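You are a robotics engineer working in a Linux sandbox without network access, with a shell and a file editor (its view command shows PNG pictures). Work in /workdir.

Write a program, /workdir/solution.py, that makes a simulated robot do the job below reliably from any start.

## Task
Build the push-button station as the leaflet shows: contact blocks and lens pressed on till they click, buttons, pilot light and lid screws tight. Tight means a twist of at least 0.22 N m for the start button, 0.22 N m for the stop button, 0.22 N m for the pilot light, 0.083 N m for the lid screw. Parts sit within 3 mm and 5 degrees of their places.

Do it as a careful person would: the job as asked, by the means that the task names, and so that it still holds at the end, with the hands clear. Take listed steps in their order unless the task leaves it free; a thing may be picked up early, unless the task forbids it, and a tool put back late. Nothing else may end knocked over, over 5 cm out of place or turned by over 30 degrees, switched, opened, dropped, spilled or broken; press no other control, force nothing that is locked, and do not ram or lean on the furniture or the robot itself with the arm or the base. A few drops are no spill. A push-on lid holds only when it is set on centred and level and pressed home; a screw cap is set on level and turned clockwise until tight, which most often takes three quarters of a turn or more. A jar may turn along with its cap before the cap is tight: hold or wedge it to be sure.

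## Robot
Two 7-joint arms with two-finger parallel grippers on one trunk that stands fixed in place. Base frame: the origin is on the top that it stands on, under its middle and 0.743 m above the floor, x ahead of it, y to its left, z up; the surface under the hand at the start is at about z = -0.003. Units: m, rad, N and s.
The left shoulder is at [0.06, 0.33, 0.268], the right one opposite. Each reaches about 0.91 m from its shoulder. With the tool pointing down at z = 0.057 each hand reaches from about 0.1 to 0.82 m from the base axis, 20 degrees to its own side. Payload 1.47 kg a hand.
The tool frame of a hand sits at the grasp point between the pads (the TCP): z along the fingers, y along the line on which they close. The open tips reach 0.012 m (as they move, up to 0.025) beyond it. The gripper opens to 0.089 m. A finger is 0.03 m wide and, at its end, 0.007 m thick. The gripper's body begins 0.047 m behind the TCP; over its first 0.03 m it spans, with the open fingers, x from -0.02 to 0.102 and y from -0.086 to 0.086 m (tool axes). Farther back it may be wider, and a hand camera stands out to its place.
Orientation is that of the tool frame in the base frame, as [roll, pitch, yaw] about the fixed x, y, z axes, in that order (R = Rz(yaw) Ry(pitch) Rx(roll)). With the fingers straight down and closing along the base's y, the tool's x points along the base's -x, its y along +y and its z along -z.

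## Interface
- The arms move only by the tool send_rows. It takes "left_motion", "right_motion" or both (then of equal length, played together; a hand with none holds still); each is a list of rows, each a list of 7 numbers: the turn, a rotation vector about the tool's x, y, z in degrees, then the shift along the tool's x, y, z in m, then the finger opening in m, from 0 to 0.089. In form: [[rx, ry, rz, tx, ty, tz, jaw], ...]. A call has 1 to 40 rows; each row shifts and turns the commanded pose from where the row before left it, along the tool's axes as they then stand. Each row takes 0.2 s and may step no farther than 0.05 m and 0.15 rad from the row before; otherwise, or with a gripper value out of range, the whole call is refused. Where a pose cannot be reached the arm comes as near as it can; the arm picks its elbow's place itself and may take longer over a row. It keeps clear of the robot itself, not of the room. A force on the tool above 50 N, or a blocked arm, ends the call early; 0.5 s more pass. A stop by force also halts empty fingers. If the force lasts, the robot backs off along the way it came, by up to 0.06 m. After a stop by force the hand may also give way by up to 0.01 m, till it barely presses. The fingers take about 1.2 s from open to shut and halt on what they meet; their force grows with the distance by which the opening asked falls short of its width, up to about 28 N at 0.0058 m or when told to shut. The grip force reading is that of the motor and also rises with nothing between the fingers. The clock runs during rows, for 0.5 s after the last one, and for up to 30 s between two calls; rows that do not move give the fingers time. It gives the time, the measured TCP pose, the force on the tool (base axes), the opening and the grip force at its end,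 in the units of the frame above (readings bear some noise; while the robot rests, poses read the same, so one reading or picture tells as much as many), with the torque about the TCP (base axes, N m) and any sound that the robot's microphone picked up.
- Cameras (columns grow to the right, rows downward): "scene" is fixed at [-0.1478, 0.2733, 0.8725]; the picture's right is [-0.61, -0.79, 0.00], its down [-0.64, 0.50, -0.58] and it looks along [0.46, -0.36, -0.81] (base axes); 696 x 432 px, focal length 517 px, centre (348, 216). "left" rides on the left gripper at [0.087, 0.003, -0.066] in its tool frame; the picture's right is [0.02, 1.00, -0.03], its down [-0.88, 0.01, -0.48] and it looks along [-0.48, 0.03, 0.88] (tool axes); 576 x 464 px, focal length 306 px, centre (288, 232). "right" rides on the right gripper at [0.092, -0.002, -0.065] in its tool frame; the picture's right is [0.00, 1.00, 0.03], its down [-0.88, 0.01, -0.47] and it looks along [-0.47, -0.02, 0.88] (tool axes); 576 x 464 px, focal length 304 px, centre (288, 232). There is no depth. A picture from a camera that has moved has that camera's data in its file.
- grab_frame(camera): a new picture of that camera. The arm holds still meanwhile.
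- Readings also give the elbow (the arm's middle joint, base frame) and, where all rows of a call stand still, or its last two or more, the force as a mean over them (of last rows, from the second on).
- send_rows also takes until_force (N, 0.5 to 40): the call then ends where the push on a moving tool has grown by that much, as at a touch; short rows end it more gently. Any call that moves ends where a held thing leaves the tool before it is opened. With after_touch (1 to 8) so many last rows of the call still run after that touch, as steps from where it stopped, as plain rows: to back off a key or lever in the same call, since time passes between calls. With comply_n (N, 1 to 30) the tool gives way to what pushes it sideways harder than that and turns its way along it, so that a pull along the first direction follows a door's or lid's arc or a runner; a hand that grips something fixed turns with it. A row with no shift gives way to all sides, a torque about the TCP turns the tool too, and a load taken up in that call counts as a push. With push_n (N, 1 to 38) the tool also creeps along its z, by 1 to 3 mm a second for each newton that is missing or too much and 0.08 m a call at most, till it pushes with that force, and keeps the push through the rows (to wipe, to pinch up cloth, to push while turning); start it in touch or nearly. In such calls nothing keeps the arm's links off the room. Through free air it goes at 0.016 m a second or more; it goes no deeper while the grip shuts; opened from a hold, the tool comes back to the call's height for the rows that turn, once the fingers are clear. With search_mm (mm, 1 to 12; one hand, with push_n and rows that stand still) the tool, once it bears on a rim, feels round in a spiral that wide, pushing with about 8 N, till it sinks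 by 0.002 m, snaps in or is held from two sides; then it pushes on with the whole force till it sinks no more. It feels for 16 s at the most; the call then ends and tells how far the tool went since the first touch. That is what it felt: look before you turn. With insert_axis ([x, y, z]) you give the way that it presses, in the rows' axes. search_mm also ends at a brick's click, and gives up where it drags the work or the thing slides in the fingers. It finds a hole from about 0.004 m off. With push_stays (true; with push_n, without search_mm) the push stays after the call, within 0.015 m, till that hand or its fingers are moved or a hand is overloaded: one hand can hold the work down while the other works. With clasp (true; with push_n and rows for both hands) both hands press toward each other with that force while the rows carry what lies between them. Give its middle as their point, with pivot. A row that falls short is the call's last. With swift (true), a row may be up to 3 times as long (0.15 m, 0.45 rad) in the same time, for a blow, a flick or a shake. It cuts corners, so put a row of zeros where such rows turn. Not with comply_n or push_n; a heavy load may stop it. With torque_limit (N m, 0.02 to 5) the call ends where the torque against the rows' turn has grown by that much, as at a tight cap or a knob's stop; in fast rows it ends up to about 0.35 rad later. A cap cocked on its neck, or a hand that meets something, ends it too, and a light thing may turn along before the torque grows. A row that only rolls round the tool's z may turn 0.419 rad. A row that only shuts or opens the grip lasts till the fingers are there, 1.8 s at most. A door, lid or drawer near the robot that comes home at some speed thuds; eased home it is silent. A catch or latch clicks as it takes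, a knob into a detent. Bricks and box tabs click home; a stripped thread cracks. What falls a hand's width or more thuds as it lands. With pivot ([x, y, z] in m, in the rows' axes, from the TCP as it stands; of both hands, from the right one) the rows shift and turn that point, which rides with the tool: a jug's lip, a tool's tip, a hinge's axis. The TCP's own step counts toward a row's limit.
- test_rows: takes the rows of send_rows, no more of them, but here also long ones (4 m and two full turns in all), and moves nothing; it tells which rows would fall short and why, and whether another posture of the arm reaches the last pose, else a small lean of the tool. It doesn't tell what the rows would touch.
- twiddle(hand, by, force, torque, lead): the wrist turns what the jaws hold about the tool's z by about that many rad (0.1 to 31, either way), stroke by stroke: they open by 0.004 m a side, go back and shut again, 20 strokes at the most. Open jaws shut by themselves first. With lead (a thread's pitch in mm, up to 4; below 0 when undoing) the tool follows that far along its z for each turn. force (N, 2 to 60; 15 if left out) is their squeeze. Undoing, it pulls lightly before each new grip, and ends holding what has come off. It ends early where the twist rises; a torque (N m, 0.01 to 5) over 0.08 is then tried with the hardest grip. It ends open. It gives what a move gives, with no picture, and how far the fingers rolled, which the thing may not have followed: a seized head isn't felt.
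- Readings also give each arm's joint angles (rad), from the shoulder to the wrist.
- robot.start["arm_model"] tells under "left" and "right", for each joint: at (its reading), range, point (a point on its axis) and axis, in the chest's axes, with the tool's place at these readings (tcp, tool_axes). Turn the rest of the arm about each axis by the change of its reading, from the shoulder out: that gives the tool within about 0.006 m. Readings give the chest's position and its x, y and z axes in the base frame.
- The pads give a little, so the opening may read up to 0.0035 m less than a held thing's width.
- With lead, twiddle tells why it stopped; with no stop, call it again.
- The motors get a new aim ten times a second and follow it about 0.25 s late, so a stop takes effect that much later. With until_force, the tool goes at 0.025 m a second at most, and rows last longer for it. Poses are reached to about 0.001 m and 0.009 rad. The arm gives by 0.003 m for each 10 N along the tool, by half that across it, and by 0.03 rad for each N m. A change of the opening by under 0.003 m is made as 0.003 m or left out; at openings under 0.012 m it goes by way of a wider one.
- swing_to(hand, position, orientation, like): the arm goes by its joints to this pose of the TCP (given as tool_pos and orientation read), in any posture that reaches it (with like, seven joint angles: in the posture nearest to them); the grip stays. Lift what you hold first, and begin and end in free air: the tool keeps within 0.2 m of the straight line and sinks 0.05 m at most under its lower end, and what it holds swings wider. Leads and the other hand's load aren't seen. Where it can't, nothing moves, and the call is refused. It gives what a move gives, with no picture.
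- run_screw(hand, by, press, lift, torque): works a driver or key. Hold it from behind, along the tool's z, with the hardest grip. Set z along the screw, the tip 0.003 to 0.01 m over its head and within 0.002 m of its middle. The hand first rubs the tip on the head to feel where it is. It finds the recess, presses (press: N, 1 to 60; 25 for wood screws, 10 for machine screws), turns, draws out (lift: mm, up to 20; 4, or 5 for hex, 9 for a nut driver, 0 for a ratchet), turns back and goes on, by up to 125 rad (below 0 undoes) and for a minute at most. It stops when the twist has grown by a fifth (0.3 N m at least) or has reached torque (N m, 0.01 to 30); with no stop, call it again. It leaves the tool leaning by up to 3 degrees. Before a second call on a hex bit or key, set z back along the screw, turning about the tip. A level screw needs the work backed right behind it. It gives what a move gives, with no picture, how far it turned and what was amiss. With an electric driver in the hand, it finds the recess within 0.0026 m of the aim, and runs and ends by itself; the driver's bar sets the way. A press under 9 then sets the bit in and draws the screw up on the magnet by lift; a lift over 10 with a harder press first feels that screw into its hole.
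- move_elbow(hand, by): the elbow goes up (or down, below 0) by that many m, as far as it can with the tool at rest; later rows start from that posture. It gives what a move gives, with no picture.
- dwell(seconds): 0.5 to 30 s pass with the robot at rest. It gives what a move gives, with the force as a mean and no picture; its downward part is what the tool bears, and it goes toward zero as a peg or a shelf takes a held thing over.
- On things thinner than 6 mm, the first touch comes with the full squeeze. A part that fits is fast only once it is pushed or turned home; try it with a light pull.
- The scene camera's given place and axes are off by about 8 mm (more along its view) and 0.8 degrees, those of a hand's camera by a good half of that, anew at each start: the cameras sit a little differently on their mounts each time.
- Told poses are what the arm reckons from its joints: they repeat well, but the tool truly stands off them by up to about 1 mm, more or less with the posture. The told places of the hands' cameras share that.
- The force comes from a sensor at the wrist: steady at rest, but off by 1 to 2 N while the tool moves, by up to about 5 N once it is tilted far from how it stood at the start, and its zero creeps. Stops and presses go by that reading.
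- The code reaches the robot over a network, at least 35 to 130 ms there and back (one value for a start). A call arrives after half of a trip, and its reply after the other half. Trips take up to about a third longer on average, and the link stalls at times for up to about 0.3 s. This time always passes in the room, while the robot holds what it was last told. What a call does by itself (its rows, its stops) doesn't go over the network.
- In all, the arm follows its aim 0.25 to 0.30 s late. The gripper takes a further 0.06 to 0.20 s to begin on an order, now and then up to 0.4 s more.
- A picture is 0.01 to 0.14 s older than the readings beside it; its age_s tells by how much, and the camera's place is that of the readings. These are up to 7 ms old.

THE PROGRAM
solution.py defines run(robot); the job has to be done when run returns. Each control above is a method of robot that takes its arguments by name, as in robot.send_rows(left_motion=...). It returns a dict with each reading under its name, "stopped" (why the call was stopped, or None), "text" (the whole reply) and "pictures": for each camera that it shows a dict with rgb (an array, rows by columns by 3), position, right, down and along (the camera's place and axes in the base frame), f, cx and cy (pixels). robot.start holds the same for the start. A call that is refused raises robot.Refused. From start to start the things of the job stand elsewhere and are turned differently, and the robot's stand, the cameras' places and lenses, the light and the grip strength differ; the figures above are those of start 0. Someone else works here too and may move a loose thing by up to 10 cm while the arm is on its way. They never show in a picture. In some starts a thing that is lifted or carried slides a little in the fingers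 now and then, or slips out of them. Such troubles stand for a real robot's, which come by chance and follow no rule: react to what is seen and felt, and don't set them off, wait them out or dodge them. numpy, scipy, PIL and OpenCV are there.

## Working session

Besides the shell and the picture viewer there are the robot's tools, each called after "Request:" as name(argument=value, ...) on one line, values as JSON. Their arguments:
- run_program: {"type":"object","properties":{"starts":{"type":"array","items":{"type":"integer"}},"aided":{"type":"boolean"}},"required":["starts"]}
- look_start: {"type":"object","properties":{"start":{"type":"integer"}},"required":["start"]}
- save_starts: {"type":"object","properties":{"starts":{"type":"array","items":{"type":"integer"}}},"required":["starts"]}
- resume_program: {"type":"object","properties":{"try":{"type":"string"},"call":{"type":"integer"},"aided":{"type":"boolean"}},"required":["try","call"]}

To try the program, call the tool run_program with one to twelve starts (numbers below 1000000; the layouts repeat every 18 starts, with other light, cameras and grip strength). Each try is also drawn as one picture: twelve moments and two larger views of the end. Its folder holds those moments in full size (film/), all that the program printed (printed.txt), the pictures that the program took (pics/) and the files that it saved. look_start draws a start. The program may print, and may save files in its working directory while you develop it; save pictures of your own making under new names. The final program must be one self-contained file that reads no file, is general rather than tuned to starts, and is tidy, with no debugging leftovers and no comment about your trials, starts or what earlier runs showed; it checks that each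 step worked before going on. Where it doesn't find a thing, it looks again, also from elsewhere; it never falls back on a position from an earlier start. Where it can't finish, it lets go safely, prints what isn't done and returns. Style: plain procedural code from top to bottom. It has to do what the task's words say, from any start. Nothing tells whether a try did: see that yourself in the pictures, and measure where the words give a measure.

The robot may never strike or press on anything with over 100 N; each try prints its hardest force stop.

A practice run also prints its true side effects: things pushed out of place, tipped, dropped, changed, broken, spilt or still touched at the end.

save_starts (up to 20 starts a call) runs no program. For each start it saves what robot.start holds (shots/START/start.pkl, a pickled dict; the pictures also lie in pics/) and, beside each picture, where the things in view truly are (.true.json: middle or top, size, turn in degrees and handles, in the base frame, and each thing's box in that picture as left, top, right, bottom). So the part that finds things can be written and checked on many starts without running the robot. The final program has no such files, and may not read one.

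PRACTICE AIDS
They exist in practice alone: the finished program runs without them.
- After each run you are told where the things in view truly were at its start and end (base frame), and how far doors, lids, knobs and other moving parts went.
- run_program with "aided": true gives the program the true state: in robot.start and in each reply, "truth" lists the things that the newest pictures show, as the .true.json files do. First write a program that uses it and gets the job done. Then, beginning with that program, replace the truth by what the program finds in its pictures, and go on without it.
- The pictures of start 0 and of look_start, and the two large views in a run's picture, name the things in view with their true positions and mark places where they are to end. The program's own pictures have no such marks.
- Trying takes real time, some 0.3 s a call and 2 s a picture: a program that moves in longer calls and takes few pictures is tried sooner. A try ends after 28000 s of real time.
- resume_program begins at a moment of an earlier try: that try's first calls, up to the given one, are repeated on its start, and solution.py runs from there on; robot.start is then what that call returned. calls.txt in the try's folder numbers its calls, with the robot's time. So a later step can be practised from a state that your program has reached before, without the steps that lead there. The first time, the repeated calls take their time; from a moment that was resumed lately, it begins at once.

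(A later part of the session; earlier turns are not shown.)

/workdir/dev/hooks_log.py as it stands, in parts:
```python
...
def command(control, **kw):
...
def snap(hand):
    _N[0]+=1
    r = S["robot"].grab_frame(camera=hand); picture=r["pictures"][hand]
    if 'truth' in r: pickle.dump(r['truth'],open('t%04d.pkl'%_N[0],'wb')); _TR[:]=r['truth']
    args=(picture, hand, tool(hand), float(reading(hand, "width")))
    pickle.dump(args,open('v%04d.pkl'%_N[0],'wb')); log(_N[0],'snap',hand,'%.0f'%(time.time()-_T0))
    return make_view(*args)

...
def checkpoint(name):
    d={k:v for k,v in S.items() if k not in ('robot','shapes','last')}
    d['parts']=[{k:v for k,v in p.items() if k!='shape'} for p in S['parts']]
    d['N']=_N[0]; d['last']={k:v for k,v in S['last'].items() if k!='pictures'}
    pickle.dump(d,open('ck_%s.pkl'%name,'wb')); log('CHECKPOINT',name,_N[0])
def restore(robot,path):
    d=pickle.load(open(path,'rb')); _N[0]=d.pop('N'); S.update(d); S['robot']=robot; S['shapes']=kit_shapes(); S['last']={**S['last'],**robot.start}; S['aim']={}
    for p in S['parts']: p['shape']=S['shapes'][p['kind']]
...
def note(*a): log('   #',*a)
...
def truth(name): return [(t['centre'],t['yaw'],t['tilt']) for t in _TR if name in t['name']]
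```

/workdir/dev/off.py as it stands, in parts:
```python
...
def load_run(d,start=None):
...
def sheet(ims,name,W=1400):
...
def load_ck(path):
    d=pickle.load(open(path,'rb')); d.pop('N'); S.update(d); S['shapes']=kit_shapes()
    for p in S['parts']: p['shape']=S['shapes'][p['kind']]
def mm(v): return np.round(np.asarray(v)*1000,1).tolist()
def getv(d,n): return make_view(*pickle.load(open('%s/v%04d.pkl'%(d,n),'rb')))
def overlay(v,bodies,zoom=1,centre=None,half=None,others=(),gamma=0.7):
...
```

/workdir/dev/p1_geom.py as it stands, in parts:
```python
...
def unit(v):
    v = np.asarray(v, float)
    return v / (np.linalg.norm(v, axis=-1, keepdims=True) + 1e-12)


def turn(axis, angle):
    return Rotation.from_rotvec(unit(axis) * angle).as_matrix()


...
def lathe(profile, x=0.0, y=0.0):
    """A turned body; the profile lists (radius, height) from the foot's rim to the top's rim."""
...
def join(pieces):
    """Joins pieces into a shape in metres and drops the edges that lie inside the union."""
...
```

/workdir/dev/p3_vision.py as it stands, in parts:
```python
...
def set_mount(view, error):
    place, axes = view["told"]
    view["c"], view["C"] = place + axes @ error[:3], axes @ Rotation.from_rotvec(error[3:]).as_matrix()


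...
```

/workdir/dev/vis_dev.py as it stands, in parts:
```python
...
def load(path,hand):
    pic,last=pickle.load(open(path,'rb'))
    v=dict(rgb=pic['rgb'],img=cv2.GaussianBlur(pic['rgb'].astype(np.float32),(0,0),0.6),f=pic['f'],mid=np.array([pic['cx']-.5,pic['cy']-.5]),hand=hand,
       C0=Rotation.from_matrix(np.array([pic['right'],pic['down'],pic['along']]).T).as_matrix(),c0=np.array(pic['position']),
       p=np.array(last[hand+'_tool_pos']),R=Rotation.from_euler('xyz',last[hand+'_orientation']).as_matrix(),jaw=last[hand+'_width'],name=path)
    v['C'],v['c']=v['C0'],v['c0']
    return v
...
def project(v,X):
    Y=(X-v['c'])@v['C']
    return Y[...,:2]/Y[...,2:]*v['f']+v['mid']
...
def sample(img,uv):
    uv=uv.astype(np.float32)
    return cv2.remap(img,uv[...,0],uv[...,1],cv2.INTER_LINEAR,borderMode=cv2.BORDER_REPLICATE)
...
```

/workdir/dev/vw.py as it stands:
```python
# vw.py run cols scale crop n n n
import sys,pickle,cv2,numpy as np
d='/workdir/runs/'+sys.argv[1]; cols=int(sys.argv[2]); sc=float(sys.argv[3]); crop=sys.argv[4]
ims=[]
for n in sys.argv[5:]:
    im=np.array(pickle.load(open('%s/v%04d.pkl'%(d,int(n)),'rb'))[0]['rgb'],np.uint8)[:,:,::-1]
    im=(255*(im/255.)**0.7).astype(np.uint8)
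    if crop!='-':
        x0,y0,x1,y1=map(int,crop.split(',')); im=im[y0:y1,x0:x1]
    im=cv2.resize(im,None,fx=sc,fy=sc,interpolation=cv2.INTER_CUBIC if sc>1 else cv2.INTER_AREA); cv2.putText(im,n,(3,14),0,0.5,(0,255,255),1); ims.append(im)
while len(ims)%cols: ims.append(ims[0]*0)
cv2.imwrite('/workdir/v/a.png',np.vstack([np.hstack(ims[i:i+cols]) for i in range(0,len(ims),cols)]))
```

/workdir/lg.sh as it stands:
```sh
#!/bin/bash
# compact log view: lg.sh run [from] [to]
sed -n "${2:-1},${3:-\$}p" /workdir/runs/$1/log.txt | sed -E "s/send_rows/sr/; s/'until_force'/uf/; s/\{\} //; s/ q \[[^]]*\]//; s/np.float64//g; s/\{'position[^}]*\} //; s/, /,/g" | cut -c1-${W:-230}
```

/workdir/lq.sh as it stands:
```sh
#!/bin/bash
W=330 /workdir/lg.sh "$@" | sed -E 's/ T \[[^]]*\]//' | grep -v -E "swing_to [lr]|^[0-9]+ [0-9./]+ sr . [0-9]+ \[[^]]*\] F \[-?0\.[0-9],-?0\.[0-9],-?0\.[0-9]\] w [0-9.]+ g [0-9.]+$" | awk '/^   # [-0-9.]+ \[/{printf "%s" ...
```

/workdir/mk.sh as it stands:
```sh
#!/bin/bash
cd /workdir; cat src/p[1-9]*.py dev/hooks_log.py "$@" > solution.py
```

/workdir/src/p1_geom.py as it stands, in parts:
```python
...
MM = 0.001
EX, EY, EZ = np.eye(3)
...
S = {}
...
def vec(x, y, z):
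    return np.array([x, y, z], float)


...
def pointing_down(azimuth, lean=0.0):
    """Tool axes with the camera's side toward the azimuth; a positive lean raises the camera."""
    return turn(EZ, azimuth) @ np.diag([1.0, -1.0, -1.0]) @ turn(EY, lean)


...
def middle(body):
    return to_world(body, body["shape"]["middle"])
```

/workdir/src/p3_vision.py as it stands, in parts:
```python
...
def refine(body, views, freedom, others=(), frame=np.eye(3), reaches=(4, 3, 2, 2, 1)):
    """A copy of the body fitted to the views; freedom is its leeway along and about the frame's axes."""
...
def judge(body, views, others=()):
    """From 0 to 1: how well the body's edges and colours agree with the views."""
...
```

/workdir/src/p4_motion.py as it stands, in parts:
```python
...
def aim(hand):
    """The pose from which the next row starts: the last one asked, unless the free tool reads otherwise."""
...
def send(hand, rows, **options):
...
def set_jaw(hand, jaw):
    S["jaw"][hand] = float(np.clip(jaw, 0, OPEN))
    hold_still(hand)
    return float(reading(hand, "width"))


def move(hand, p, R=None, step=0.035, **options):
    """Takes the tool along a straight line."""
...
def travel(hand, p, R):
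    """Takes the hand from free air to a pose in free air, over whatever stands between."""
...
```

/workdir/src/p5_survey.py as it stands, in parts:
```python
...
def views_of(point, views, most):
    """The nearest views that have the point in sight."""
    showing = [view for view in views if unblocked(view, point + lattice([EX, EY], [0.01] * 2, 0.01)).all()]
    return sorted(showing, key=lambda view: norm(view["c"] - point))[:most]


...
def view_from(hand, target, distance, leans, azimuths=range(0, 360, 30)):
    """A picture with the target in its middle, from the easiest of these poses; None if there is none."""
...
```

Request:
resume_program(try="027_start0", call=256, aided=true)

```text
start 0: the program ran to its end; ended at 429 s after 31 calls; force stops 0; side effects: st lid is still touched; st screw is still touched; picture: runs/028_start0/film.png
truly, at the start (base frame, m): button box base middle [0.339, -0.104, 0.024], turned -98.0 degrees; cable grommet middle [0.334, 0.081, 0.006], turned -97.0 degrees; blanking grommet middle [0.457, -0.252, 0.006], turned -76.0 degrees; button box lid middle [0.373, 0.236, 0.015], turned -158.0 degrees; green legend plate middle [0.515, -0.371, -0.001], turned 177.0 degrees; red legend plate middle [0.384, -0.471, -0.001], turned -113.0 degrees; white legend plate middle [0.262, -0.249, -0.001], turned -119.0 degrees; green contact block middle [0.375, -0.3, 0.003], turned 163.0 degrees; green contact block middle [0.223, 0.121, 0.003], turned 79.0 degrees; red contact block middle [0.477, 0.1, 0.003], turned 89.0 degrees; red contact block middle [0.445, -0.141, 0.003], turned 160.0 degrees; white contact block middle [0.186, 0.012, 0.003], turned 127.0 degrees; blue contact block middle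 [0.429, -0.046, 0.003], turned -178.0 degrees; start button middle [0.209, -0.556, 0.013], turned -30.0 degrees; stop button middle [0.431, -0.365, 0.014], turned -80.0 degrees; pilot light middle [0.159, -0.406, 0.013], turned 155.0 degrees
truly, at the end (base frame, m): button box base middle [0.339, -0.104, 0.024], turned -99.0 degrees; blanking grommet middle [0.315, -0.198, 0.012], turned 81.0 degrees; button box lid middle [0.338, -0.105, 0.039], turned -99.0 degrees; green legend plate middle [0.515, -0.371, -0.001], turned 177.0 degrees; white legend plate middle [0.327, -0.155, 0.056], turned -98.0 degrees; green contact block middle [0.375, -0.3, 0.003], turned 163.0 degrees; green contact block middle [0.223, 0.121, 0.003], turned 79.0 degrees; red contact block middle [0.477, 0.1, 0.003], turned 89.0 degrees; red contact block middle [0.445, -0.141, 0.003], turned 160.0 degrees; white contact block middle [0.186, 0.012, 0.003], turned 127.0 degrees; blue contact block middle [0.429, -0.046, 0.003], turned -178.0 degrees; stop button middle [0.431, -0.365, 0.014], turned -80.0 degrees; pilot light middle [0.339, 0.101, 0.013], turned -82.0 degrees; amber lens middle [0.181, 0.155, 0.004], turned 25.0 degrees; lid screw middle [0.48, -0.07, 0.001], turned -171.0 degrees; lid screw middle [0.344, -0.194, 0.049], turned 176.0 degrees
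```

```bash
cd /workdir; W=250 ./lg.sh 028_start0 | grep -v snap | awk '/^   # /{printf "%s",$0; next}{printf "\n%s",$0}' | sed -E "s/ g [0-9.]+//; s/\{'pivot[^}]*\}//; s/\(\[0.48[^)]*\),?//"
```

```text
   # [([0.344,-0.194,0.05],44.0,0)]
258 393.1/208 sr r 1 [352.2,-192.8,79.7] F [0.0,0.7,-0.5] T [-0.11,-0.02,-0.01] w 0.0084
259 398.6/223 sr r 25  [333.8,-193.0,79.3] F [-0.3,-0.7,0.7] T [-0.07,0.04,-0.02] w 0.0084   # [([0.344,-0.193,0.049],-155.0,0)]
261 399.9/226 sr r 1 [333.9,-193.0,79.3] F [-0.1,0.5,-0.5] T [-0.07,-0.01,-0.01] w 0.0136
262 405.4/240 sr r 25  [351.7,-193.2,79.7] F [0.1,0.3,-0.3] T [-0.06,0.02,0.0] w 0.0136
263 406.6/242 sr r 1 [351.8,-193.1,79.7] F [0.4,0.8,-0.4] T [-0.08,-0.01,-0.01] w 0.0088
264 408.4/247 sr r 6  [352.0,-195.1,79.6] F [-0.3,0.3,-0.3] T [-0.13,-0.02,0.01] w 0.0088   # -3.5 [([0.345,-0.194,0.049],-170.0,0)]
266 410.2/252 sr r 6  [351.6,-197.6,79.5] F [0.4,1.4,-0.6] T [-0.06,0.01,-0.02] w 0.0084   # -18.5 [([0.345,-0.194,0.049],-174.0,0)]
268 412.1/257 sr r 6  [350.8,-199.8,79.5] F [0.6,1.9,-0.4] T [-0.03,0.01,0.01] w 0.0088   # -33.5 [([0.345,-0.194,0.049],-179.0,0)]
270 413.9/262 sr r 6  [349.3,-201.4,79.6] F [0.4,2.2,-0.1] T [-0.09,0.02,0.01] w 0.0088   # -48.6 [([0.344,-0.194,0.049],179.0,0)]
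272 415.7/268 sr r 6  [347.1,-202.6,79.6] F [0.2,0.7,-0.1] T [-0.15,0.02,0.02] w 0.0084   # -63.5 [([0.344,-0.194,0.049],179.0,0)]
274 417.6/273 sr r 6  [345.0,-203.6,79.4] F [0.8,1.1,-0.2] T [-0.04,0.02,-0.01] w 0.0088   # -78.4 [([0.344,-0.194,0.049],178.0,0)]
276 419.4/278 sr r 6  [343.0,-203.7,79.6] F [0.4,-0.1,0.3] T [-0.12,0.09,0.03] w 0.0084   # -93.3 [([0.345,-0.194,0.049],178.0,0)]
278 421.2/282 sr r 6  [341.1,-202.9,79.5] F [0.5,1.3,-0.1] T [-0.11,0.05,0.0] w 0.0088   # -108.3 [([0.345,-0.194,0.049],178.0,0)]
280 423.1/287 sr r 6  [338.5,-202.0,79.4] F [0.8,1.1,-0.5] T [-0.11,0.05,0.04] w 0.0084   # -123.4 [([0.344,-0.194,0.049],177.0,0)]
282 424.9/291 sr r 6  [336.3,-200.5,79.4] F [1.4,0.0,0.0] T [-0.09,0.0,-0.02] w 0.0088   # -138.4 [([0.344,-0.194,0.049],176.0,0)]
284 426.7/296 sr r 6  [335.1,-199.1,79.3] F [1.2,1.3,-0.3] T [-0.09,0.03,0.0] w 0.0084   # -153.6 [([0.344,-0.194,0.049],176.0,0)]
286 428.6/302 sr r 6  [334.2,-196.4,79.5] F [1.0,-0.3,-0.5] T [-0.1,0.02,0.03] w 0.0088   # -168.3 [([0.344,-0.194,0.049],176.0,0)]
```

```bash
cd /workdir
cat > dev/e8.py <<'E'
def twist(hand,deg,step,off,still=0,**o):
    n=int(np.ceil(abs(deg)/step)); p,R=aim(hand); R1=R@turn(EZ,deg); S['aim'][hand]=(p+(R-R1)@off,R1)
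    return send(hand,[[0,0,deg/n,0,0,0,S['jaw'][hand]]]*n+[[0]*6+[S['jaw'][hand]]]*still,**({'pivot':off.tolist()} if off.any() else {}),**o)
def run(robot):
    restore(robot,'/workdir/runs/027_start0/ck_tw.pkl'); base=S['parts'][0]; hand='right'; off=vec(-0.009,0,0); _N[0]=256
    def tr(s): snap(hand); note(s,truth('lid screw'))
    set_jaw(hand,0); twist(hand,200,8,off); tr('a')
    set_jaw(hand,0.014); twist(hand,-100,8,off); move(hand,aim(hand)[0]-EZ*0.001); set_jaw(hand,0)
    twist(hand,60,4,off); tr('low')
    set_jaw(hand,0.014); twist(hand,-90,8,off); p,R=aim(hand); move(hand,p+R@off+EZ*0.0005); off=0*off; set_jaw(hand,0)
    twist(hand,40,3,off); tr('centred')
    set_jaw(hand,0.014); twist(hand,-40,20,off); set_jaw(hand,0); twist(hand,46,23,off); tr('fast')
    for k in range(2):
        set_jaw(hand,0.014); twist(hand,-46,23,off)
        command('twiddle',hand=hand,by=0.8,force=60,torque=0.12); S['aim'].pop(hand,None); tr('twiddle')
E
./mk.sh dev/x.py dev/e8.py
```

```text
(no output)
```

Request:
resume_program(try="027_start0", call=256, aided=true)

```text
start 0: the program ran to its end; ended at 441 s after 28 calls; force stops 0; side effects: st lid is still touched; picture: runs/029_start0/film.png
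truly, at the start (base frame, m): button box base middle [0.339, -0.104, 0.024], turned -98.0 degrees; cable grommet middle [0.334, 0.081, 0.006], turned -97.0 degrees; blanking grommet middle [0.457, -0.252, 0.006], turned -76.0 degrees; button box lid middle [0.373, 0.236, 0.015], turned -158.0 degrees; green legend plate middle [0.515, -0.371, -0.001], turned 177.0 degrees; red legend plate middle [0.384, -0.471, -0.001], turned -113.0 degrees; white legend plate middle [0.262, -0.249, -0.001], turned -119.0 degrees; green contact block middle [0.375, -0.3, 0.003], turned 163.0 degrees; green contact block middle [0.223, 0.121, 0.003], turned 79.0 degrees; red contact block middle [0.477, 0.1, 0.003], turned 89.0 degrees; red contact block middle [0.445, -0.141, 0.003], turned 160.0 degrees; white contact block middle [0.186, 0.012, 0.003], turned 127.0 degrees; blue contact block middle [0.429, -0.046, 0.003], turned -178.0 degrees; start button middle [0.209, -0.556, 0.013], turned -30.0 degrees; stop button middle [0.431, -0.365, 0.014], turned -80.0 degrees; pilot light middle [0.159, -0.406, 0.013], turned 155.0 degrees
truly, at the end (base frame, m): button box base middle [0.338, -0.104, 0.024], turned -99.0 degrees; cable grommet middle [0.344, -0.007, 0.012], turned -99.0 degrees; blanking grommet middle [0.315, -0.197, 0.012], turned 81.0 degrees; button box lid middle [0.338, -0.105, 0.039], turned -98.0 degrees; green legend plate middle [0.515, -0.371, -0.001], turned 177.0 degrees; red legend plate middle [0.384, -0.471, -0.001], turned -113.0 degrees; white legend plate middle [0.328, -0.154, 0.056], turned -100.0 degrees; green contact block middle [0.375, -0.3, 0.003], turned 163.0 degrees; green contact block middle [0.223, 0.121, 0.003], turned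 79.0 degrees; red contact block middle [0.445, -0.141, 0.003], turned 160.0 degrees; white contact block middle [0.186, 0.012, 0.003], turned 127.0 degrees; blue contact block middle [0.429, -0.046, 0.003], turned -178.0 degrees; stop button middle [0.431, -0.365, 0.014], turned -80.0 degrees; pilot light middle [0.339, 0.101, 0.013], turned -82.0 degrees; amber lens middle [0.181, 0.155, 0.004], turned 25.0 degrees; lid screw middle [0.48, -0.07, 0.001], turned -171.0 degrees
```

```bash
cd /workdir; W=300 ./lg.sh 029_start0 | grep -v snap | awk '/^   # /{printf "%s",$0; next}{printf "\n%s",$0}' | sed -E "s/\{'pivot[^}]*\}//; s/\(\[0.48[^)]*\),?//"; python dev/vw.py 029_start0 6 2 228,294,348,424 $(grep snap runs/029_start0/log.txt | cut -d' ' -f1)
```

```text
257 393.0/4 sr r 1 [352.0,-192.6,79.9] F [0.0,0.5,-0.6] T [-0.06,-0.01,-0.01] w 0.0084 g 28.0
258 398.6/19 sr r 25  [334.3,-193.1,79.5] F [0.5,-0.4,-0.4] T [-0.07,0.08,0.0] w 0.0084 g 28.0   # a []
260 399.8/23 sr r 1 [334.3,-193.1,79.4] F [0.4,0.8,-0.2] T [-0.12,0.07,0.0] w 0.0136 g 0.0
261 403.0/30 sr r 13  [343.3,-203.8,79.6] F [-0.1,0.4,-0.3] T [-0.06,0.0,-0.01] w 0.0136 g 0.1
262 403.7/32 sr r 1 [343.3,-203.7,78.7] F [-0.1,0.6,-0.2] T [-0.08,-0.03,0.0] w 0.0136 g 0.1
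263 404.9/35 sr r 1 [343.3,-203.8,78.7] F [0.0,0.4,-0.4] T [-0.11,-0.03,-0.01] w 0.0084 g 27.7
264 408.5/45 sr r 15  [335.5,-199.7,78.9] F [0.2,1.2,0.1] T [-0.12,0.03,0.03] w 0.0084 g 28.4   # low []
266 409.5/47 sr r 1 [335.5,-199.8,78.9] F [0.2,0.9,0.1] T [-0.14,0.04,0.01] w 0.0136 g 0.1
267 412.5/54 sr r 12  [348.2,-202.1,78.8] F [-0.1,0.5,-0.1] T [-0.06,0.0,0.0] w 0.0136 g 0.0
268 413.3/56 sr r 1 [343.5,-194.8,80.0] F [1.0,-0.4,-0.4] T [-0.14,0.01,-0.02] w 0.0136 g 0.3
269 414.4/59 sr r 1 [343.4,-195.2,78.7] F [0.2,-1.0,-0.3] T [-0.15,0.05,0.03] w 0.0084 g 27.7
270 417.8/68 sr r 14 [343.2,-194.1,78.7] F [-0.6,0.5,-0.2] T [-0.09,0.01,0.06] w 0.0084 g 27.8   # centred []
272 419.4/72 sr r 1 [343.2,-194.1,78.7] F [0.0,0.5,-0.2] T [-0.07,0.01,0.0] w 0.0136 g 0.0
273 420.5/75 sr r 2 [343.4,-194.6,79.3] F [0.8,0.4,-0.4] T [-0.15,0.0,-0.01] w 0.0136 g 0.0
274 421.7/77 sr r 1 [343.2,-195.1,78.9] F [0.1,-1.1,-0.6] T [-0.15,0.02,0.04] w 0.0088 g 28.1
275 422.7/80 sr r 2 [343.0,-194.4,79.0] F [0.1,0.4,-0.4] T [-0.04,0.03,0.02] w 0.0088 g 27.6   # fast []
277 423.9/83 sr r 1 [343.0,-194.4,78.9] F [0.2,0.6,-0.7] T [-0.1,0.03,0.0] w 0.0136 g 0.1
278 424.9/86 sr r 2 [343.5,-194.9,79.3] F [1.2,-0.2,0.4] T [-0.09,0.03,-0.02] w 0.0136 g 0.0
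279 431.9/103 twiddle r 0 {'by': 0.8,'force': 60,'torque': 0.12} [342.9,-194.9,79.1] F [0.4,0.7,-0.2] T [-0.11,0.07,0.0] w 0.0144 g 0.0 fingers rolled: 0.803 strokes: 1   # twiddle []
281 432.8/106 sr r 1 [342.9,-194.9,79.1] F [0.3,0.7,-0.1] T [-0.11,0.05,0.01] w 0.0144 g 0.0
282 433.7/108 sr r 2 [342.8,-195.3,79.5] F [0.8,0.0,-0.4] T [-0.09,0.0,-0.02] w 0.0144 g 0.2
283 440.8/125 twiddle r 0 {'by': 0.8,'force': 60,'torque': 0.12} [343.3,-195.6,79.2] F [0.1,0.4,-0.3] T [-0.06,0.02,0.0] w 0.0144 g 0.0 fingers rolled: 0.803 strokes: 1   # twiddle []
```

View /workdir/v/a.png

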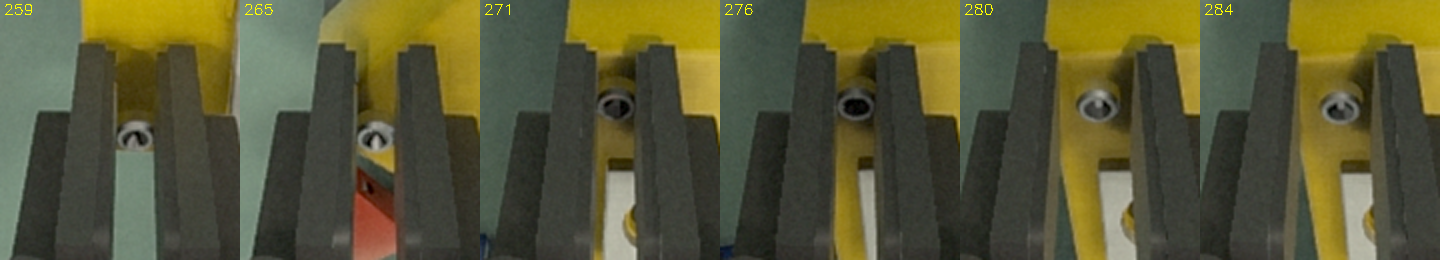

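```bash
cd /workdir; export OMP_NUM_THREADS=1 OPENBLAS_NUM_THREADS=1; python - <<'E'
import glob,pickle,json,numpy as np
for d in sorted(glob.glob('runs/009_*'))+['runs/007_start0','runs/028_start0','runs/029_start0']:
    T=[t for f in glob.glob(d+'/t*.pkl') for t in pickle.load(open(f,'rb'))]
    s=[t['size'][0] for t in T if 'base' in t['name']][0]/0.2
    print(d,round(s,3),list({str(t['centre']):(t['name'],t['centre'],t['size'],t['tilt'],t['foot_top_z']) for t in T if 'driver' in t['name'] or not any(k in t['name'] for k in('button','block','grommet','plate','lens','screw','pilot'))}.values()))
exec(open('/workdir/dev/off.py').read())
vs=load_run('runs/011_start0'); load_ck('runs/011_start0/ck_survey.pkl')
for v in vs: set_mount(v,S['mount'][v['hand']])
c=vec(0.408,-0.561,0.11)
sheet([overlay(v,[],2,c,110) for v in views_of(c,vs,6)],'a',1320)
E
```

```text
runs/009_start1 1.07 []
runs/009_start11 1.055 []
runs/009_start12 0.955 []
runs/009_start13 1.03 []
runs/009_start14 1.02 []
runs/009_start17 1.045 []
runs/009_start2 1.04 []
runs/009_start3 1.01 []
runs/009_start4 0.935 []
runs/009_start5 0.94 []
runs/009_start6 0.955 []
runs/009_start7 1.055 []
runs/007_start0 0.975 []
runs/028_start0 0.975 [('red screwdriver', [0.408, -0.561, 0.103], [0.199, 0.033, 0.03], 86, [0.002, 0.204])]
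runs/029_start0 0.975 []
```

View /workdir/v/a.png

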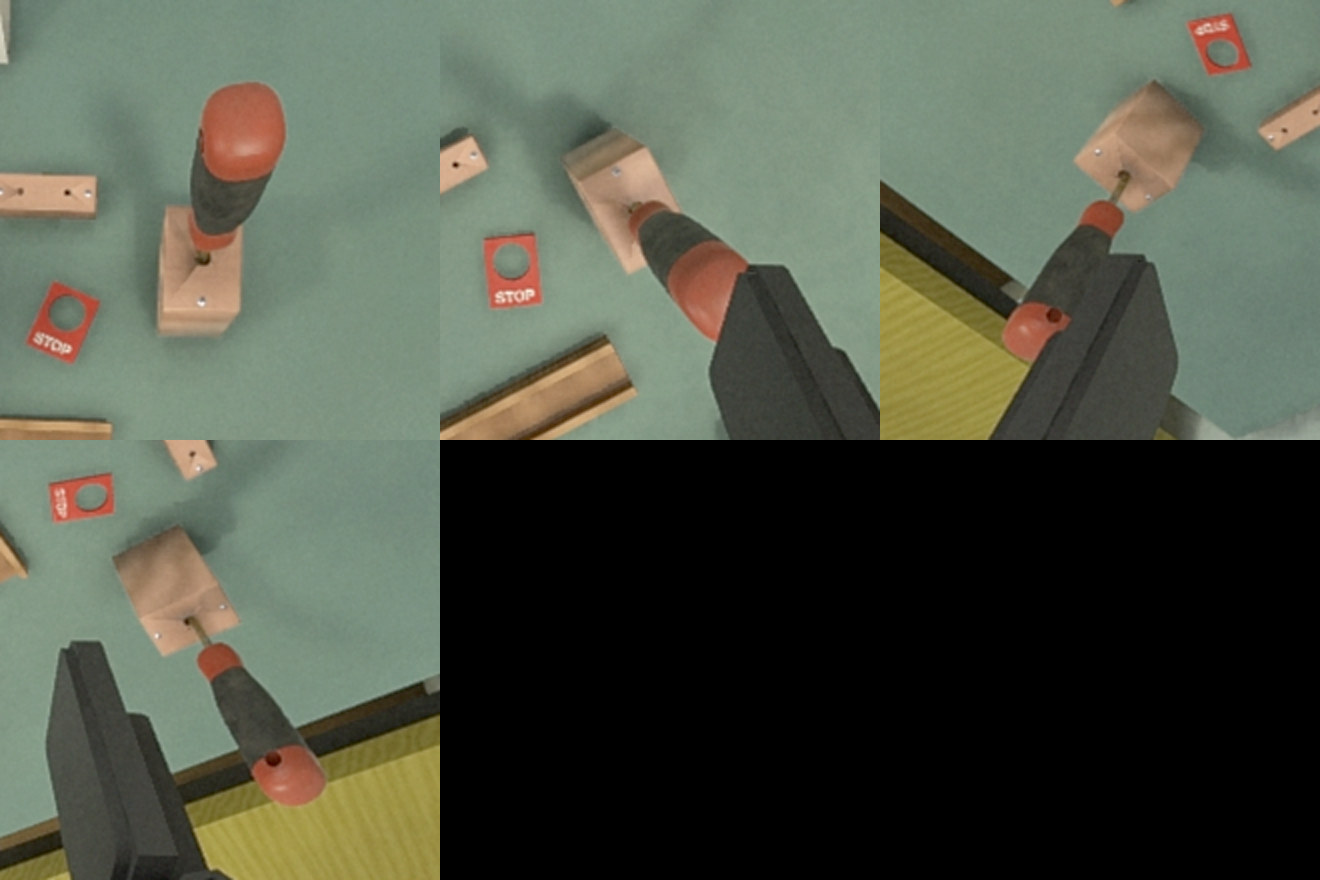

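```bash
cd /workdir; export OMP_NUM_THREADS=1 OPENBLAS_NUM_THREADS=1; cat dev/o5.py; ls runs/009_start1 | tr '\n' ' '
```

```text
exec(open('/workdir/dev/off.py').read())
KINDS=['base','lid']+[c+' block' for c in 'green green red red white blue'.split()]+['black grommet','white grommet','green plate','red plate','white plate','start button','pilot button','stop button','screw','screw','lens']
NAME={'button box base':'base','button box lid':'lid','cable grommet':'black grommet','blanking grommet':'white grommet','pilot light':'pilot button','amber lens':'lens','lid screw':'screw'}
_s=sightings; ALL=[]
def sightings(*a):
    r=_s(*a); ALL.extend(r); return r
for k in map(int,sys.argv[1:]):
    vs=load_run(RUNS[k]); t=time.time(); ALL.clear()
    T0={}
    for v in vs:
        for tr in v.get('truth',[]): T0[(tr['name'],tuple(tr['centre']))]=tr
    for h in HANDS:
        hv=[v for v in vs if v['hand']==h]; rough_mount(h,hv[-4:]); learn_tint(h,hv)
        for v in hv: set_mount(v,S['mount'][h])
    use=[v for v in vs if v['jaw']>0.07]
    find_wall(use)
    for v in use: carve(v)
    S['parts']=[dict(kind=n,shape=S['shapes'][n],t=None) for n in KINDS]
    allowed=open_ground()
    best=None
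    for sc in (0.95,1.0,1.05):
        S['scale']=sc; f=max(sightings('lid',np.eye(3),use,allowed,2),key=lambda f:f['mark'])
        if best is None or f['mark']>best[1]['mark']: best=sc,f
    S['scale']=best[0]; S['parts'][1].update(best[1]); 
    fine_mounts(vs,S['parts'][1:2],(6,4,3,2,2,1)); S['table']=S['parts'][1]['t'][2]
    find_parts(S['parts'][:1],use,allowed)
    fine_mounts(vs,S['parts'][:2]); S['table']=np.mean([p['t'][2] for p in S['parts'][:2]])
    t1=time.time()-t
    find_parts(S['parts'],use,allowed)
    tb=[x for x in T0.values() if x['name']=='button box base'][0]
    print('START',k,'scale %.3f/%.3f table %.1f/%.0f'%(S['scale'],tb['size'][0]/0.2,S['table']*1000,tb['foot_top_z'][0]*1000),'t %.0f %.0f'%(t1,time.time()-t))
    out=[]
    for p in S['parts']:
        if p['t'] is None: out.append(p['kind']+' MISSING'); continue
        tr=[x for x in T0.values() if NAME.get(x['name'],x['name'].replace(' contact','').replace(' legend',''))==p['kind']]
        alt=[f['mark'] for f in ALL if f['kind']==p['kind'] and all(q['t'] is None or q['kind']!=p['kind'] or norm(middle(f)-middle(q))>0.02 for q in S['parts'])]
        e=''
        if tr:
            x=min(tr,key=lambda x:norm(middle(p)-x['centre'])); d=norm((middle(p)-x['centre'])[:2])*1000
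            ax=0 if x['tilt']<45 else 1; dy=wrap(heading(p['R'][:,ax])-90*ax-x['yaw']) if False else (heading(p['R'][:,ax])-90*ax-x['yaw']+180)%360-180
            e='!%.0fmm'%d if d>2.5 and p['kind']!='screw' else ''
            if family(p['kind']) in('base','lid','plate') and abs(dy)>3: e+='!yaw%.0f'%dy
        out.append('%s %.2f/%.2f%s'%(p['kind'][:1]+p['kind'].split()[-1][:3],p['mark'],max(alt,default=0),e))
    print(' | '.join(out))
    pickle.dump(dict(parts=[{k:v for k,v in p.items() if k!='shape'} for p in S['parts']],**{n:S[n] for n in ('scale','table','mount','tint','height','top','wall')}),open('/workdir/dev/s%d.pkl'%k,'wb'))
calls.txt film.png log.txt printed.txt solution.py start.pkl t0005.pkl t0007.pkl t0009.pkl t0011.pkl t0013.pkl t0015.pkl t0017.pkl t0019.pkl t0021.pkl t0023.pkl t0025.pkl t0029.pkl t0032.pkl t0034.pkl t0036.pkl t0038.pkl t0040.pkl t0042.pkl t0046.pkl t0048.pkl t0050.pkl t0052.pkl v0005.pkl v0007.pkl v0009.pkl v0011.pkl v0013.pkl v0015.pkl v0017.pkl v0019.pkl v0021.pkl v0023.pkl v0025.pkl v0029.pkl v0032.pkl v0034.pkl v0036.pkl v0038.pkl v0040.pkl v0042.pkl v0046.pkl v0048.pkl v0050.pkl v0052.pkl 
```

```bash
cd /workdir; cat > dev/e8.py <<'E'
def run(robot):
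    restore(robot,'/workdir/runs/026_start0/ck_screw.pkl'); hand='right'
    c=vec(0.408,-0.561,0.15)
    for az in range(0,360,60):
        view_from(hand,c,0.2,(-28,-15,0),(az,az+15,az-15))
    for az in (0,-45,-90):
        travel(hand,vec(0.408,-0.561,0.26),pointing_down(az)); snap(hand)
    checkpoint('sd')
E
./mk.sh dev/x.py dev/e8.py
```

```text
(no output)
```

Request:
resume_program(try="026_start0", call=211)

```text
start 0: the program ran to its end; ended at 323 s after 24 calls; force stops 0; side effects: none; picture: runs/030_start0/film.png
truly, at the start (base frame, m): button box base middle [0.339, -0.104, 0.024], turned -98.0 degrees; cable grommet middle [0.334, 0.081, 0.006], turned -97.0 degrees; blanking grommet middle [0.457, -0.252, 0.006], turned -76.0 degrees; button box lid middle [0.373, 0.236, 0.015], turned -158.0 degrees; green legend plate middle [0.515, -0.371, -0.001], turned 177.0 degrees; red legend plate middle [0.384, -0.471, -0.001], turned -113.0 degrees; white legend plate middle [0.262, -0.249, -0.001], turned -119.0 degrees; green contact block middle [0.375, -0.3, 0.003], turned 163.0 degrees; green contact block middle [0.223, 0.121, 0.003], turned 79.0 degrees; red contact block middle [0.477, 0.1, 0.003], turned 89.0 degrees; red contact block middle [0.445, -0.141, 0.003], turned 160.0 degrees; white contact block middle [0.186, 0.012, 0.003], turned 127.0 degrees; blue contact block middle [0.429, -0.046, 0.003], turned -178.0 degrees; start button middle [0.209, -0.556, 0.013], turned -30.0 degrees; stop button middle [0.431, -0.365, 0.014], turned -80.0 degrees; pilot light middle [0.159, -0.406, 0.013], turned 155.0 degrees
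truly, at the end (base frame, m): button box base middle [0.339, -0.105, 0.024], turned -98.0 degrees; cable grommet middle [0.344, -0.008, 0.012], turned -99.0 degrees; button box lid middle [0.339, -0.105, 0.039], turned -98.0 degrees; green legend plate middle [0.515, -0.371, -0.001], turned 177.0 degrees; red legend plate middle [0.384, -0.471, -0.001], turned -113.0 degrees; white legend plate middle [0.328, -0.155, 0.056], turned -98.0 degrees; green contact block middle [0.375, -0.3, 0.003], turned 163.0 degrees; red contact block middle [0.477, 0.1, 0.003], turned 89.0 degrees; red contact block middle [0.445, -0.141, 0.003], turned 160.0 degrees; white contact block middle [0.186, 0.012, 0.003], turned 127.0 degrees; blue contact block middle [0.429, -0.046, 0.003], turned -178.0 degrees; start button middle [0.209, -0.556, 0.013], turned -30.0 degrees; stop button middle [0.431, -0.365, 0.014], turned -80.0 degrees; pilot light middle [0.339, 0.101, 0.013], turned -82.0 degrees; red screwdriver middle [0.408, -0.561, 0.103], turned -112.0 degrees
```

```bash
cd /workdir; python dev/vw.py 030_start0 5 0.9 138,64,438,464 $(grep snap runs/030_start0/log.txt | cut -d' ' -f1); tail -1 runs/030_start0/log.txt
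```

```text
CHECKPOINT sd 235
```

View /workdir/v/a.png

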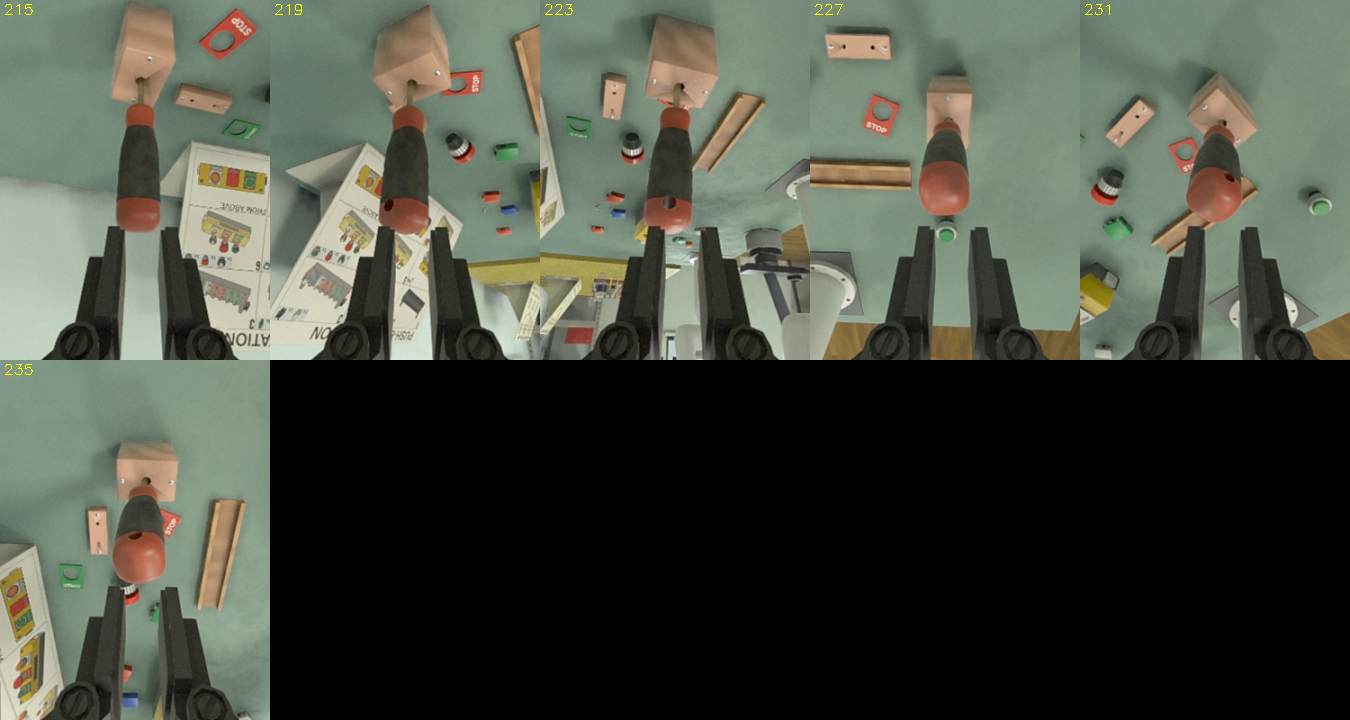

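```bash
cd /workdir; export OMP_NUM_THREADS=1 OPENBLAS_NUM_THREADS=1; cat > dev/t9.py <<'E'
exec(open('/workdir/dev/off.py').read())
load_ck('runs/030_start0/ck_sd.pkl'); vs=[getv('runs/030_start0',n) for n in (215,219,223,227,231,235)]
sh=join([lathe([(0.8,0),(3,6),(3,90)],'any'),lathe([(8,90),(10.5,93),(10.5,105)],'red'),lathe([(10.5,105),(14,125),(14.5,140),(13.5,160),(14.5,178)],'black'),lathe([(14.5,178),(14.5,188),(11.5,195),(5,199)],'red')])
b=dict(kind='driver',shape=sh,R=np.eye(3),t=vec(0.408,-0.561,0.004),scale=1.0)
b=refine(b,vs,(0.01,0.01,0.01,0.2,0.2,0.001),reaches=(14,12,10,8,6,6,4,4,3,2)); print(mm(b['t']),b['R'][:,2],judge(b,vs))
ims=[]
for v in vs[:3]:
    ax=b['R'][:,2]; u=unit(np.cross(ax,v['c']-b['t'])); X,Z=np.meshgrid(np.arange(-30,30,0.2),np.arange(215,50,-0.2))
    im=sample(v['rgb'],project(v,b['t']+(X[...,None]*u+Z[...,None]*ax)*MM),cv2.INTER_CUBIC).copy()
    im[25::50,::3]=255; im[::3,::50]=255
    for z in range(60,215,20): cv2.putText(im,str(z),(0,int((215-z)*5)),0,0.4,(255,255,0),1)
    ims.append(im)
ims.append(np.vstack([overlay(v,[b],2,middle(b)+0.03*EZ,100) for v in (vs[1],vs[4])]))
sheet(ims,'a',1300)
E
python dev/t9.py
```

```text
[407.8, -558.7, 3.9] [-0.00183955  0.00917363  0.99995623] 0.1604974073295717
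```

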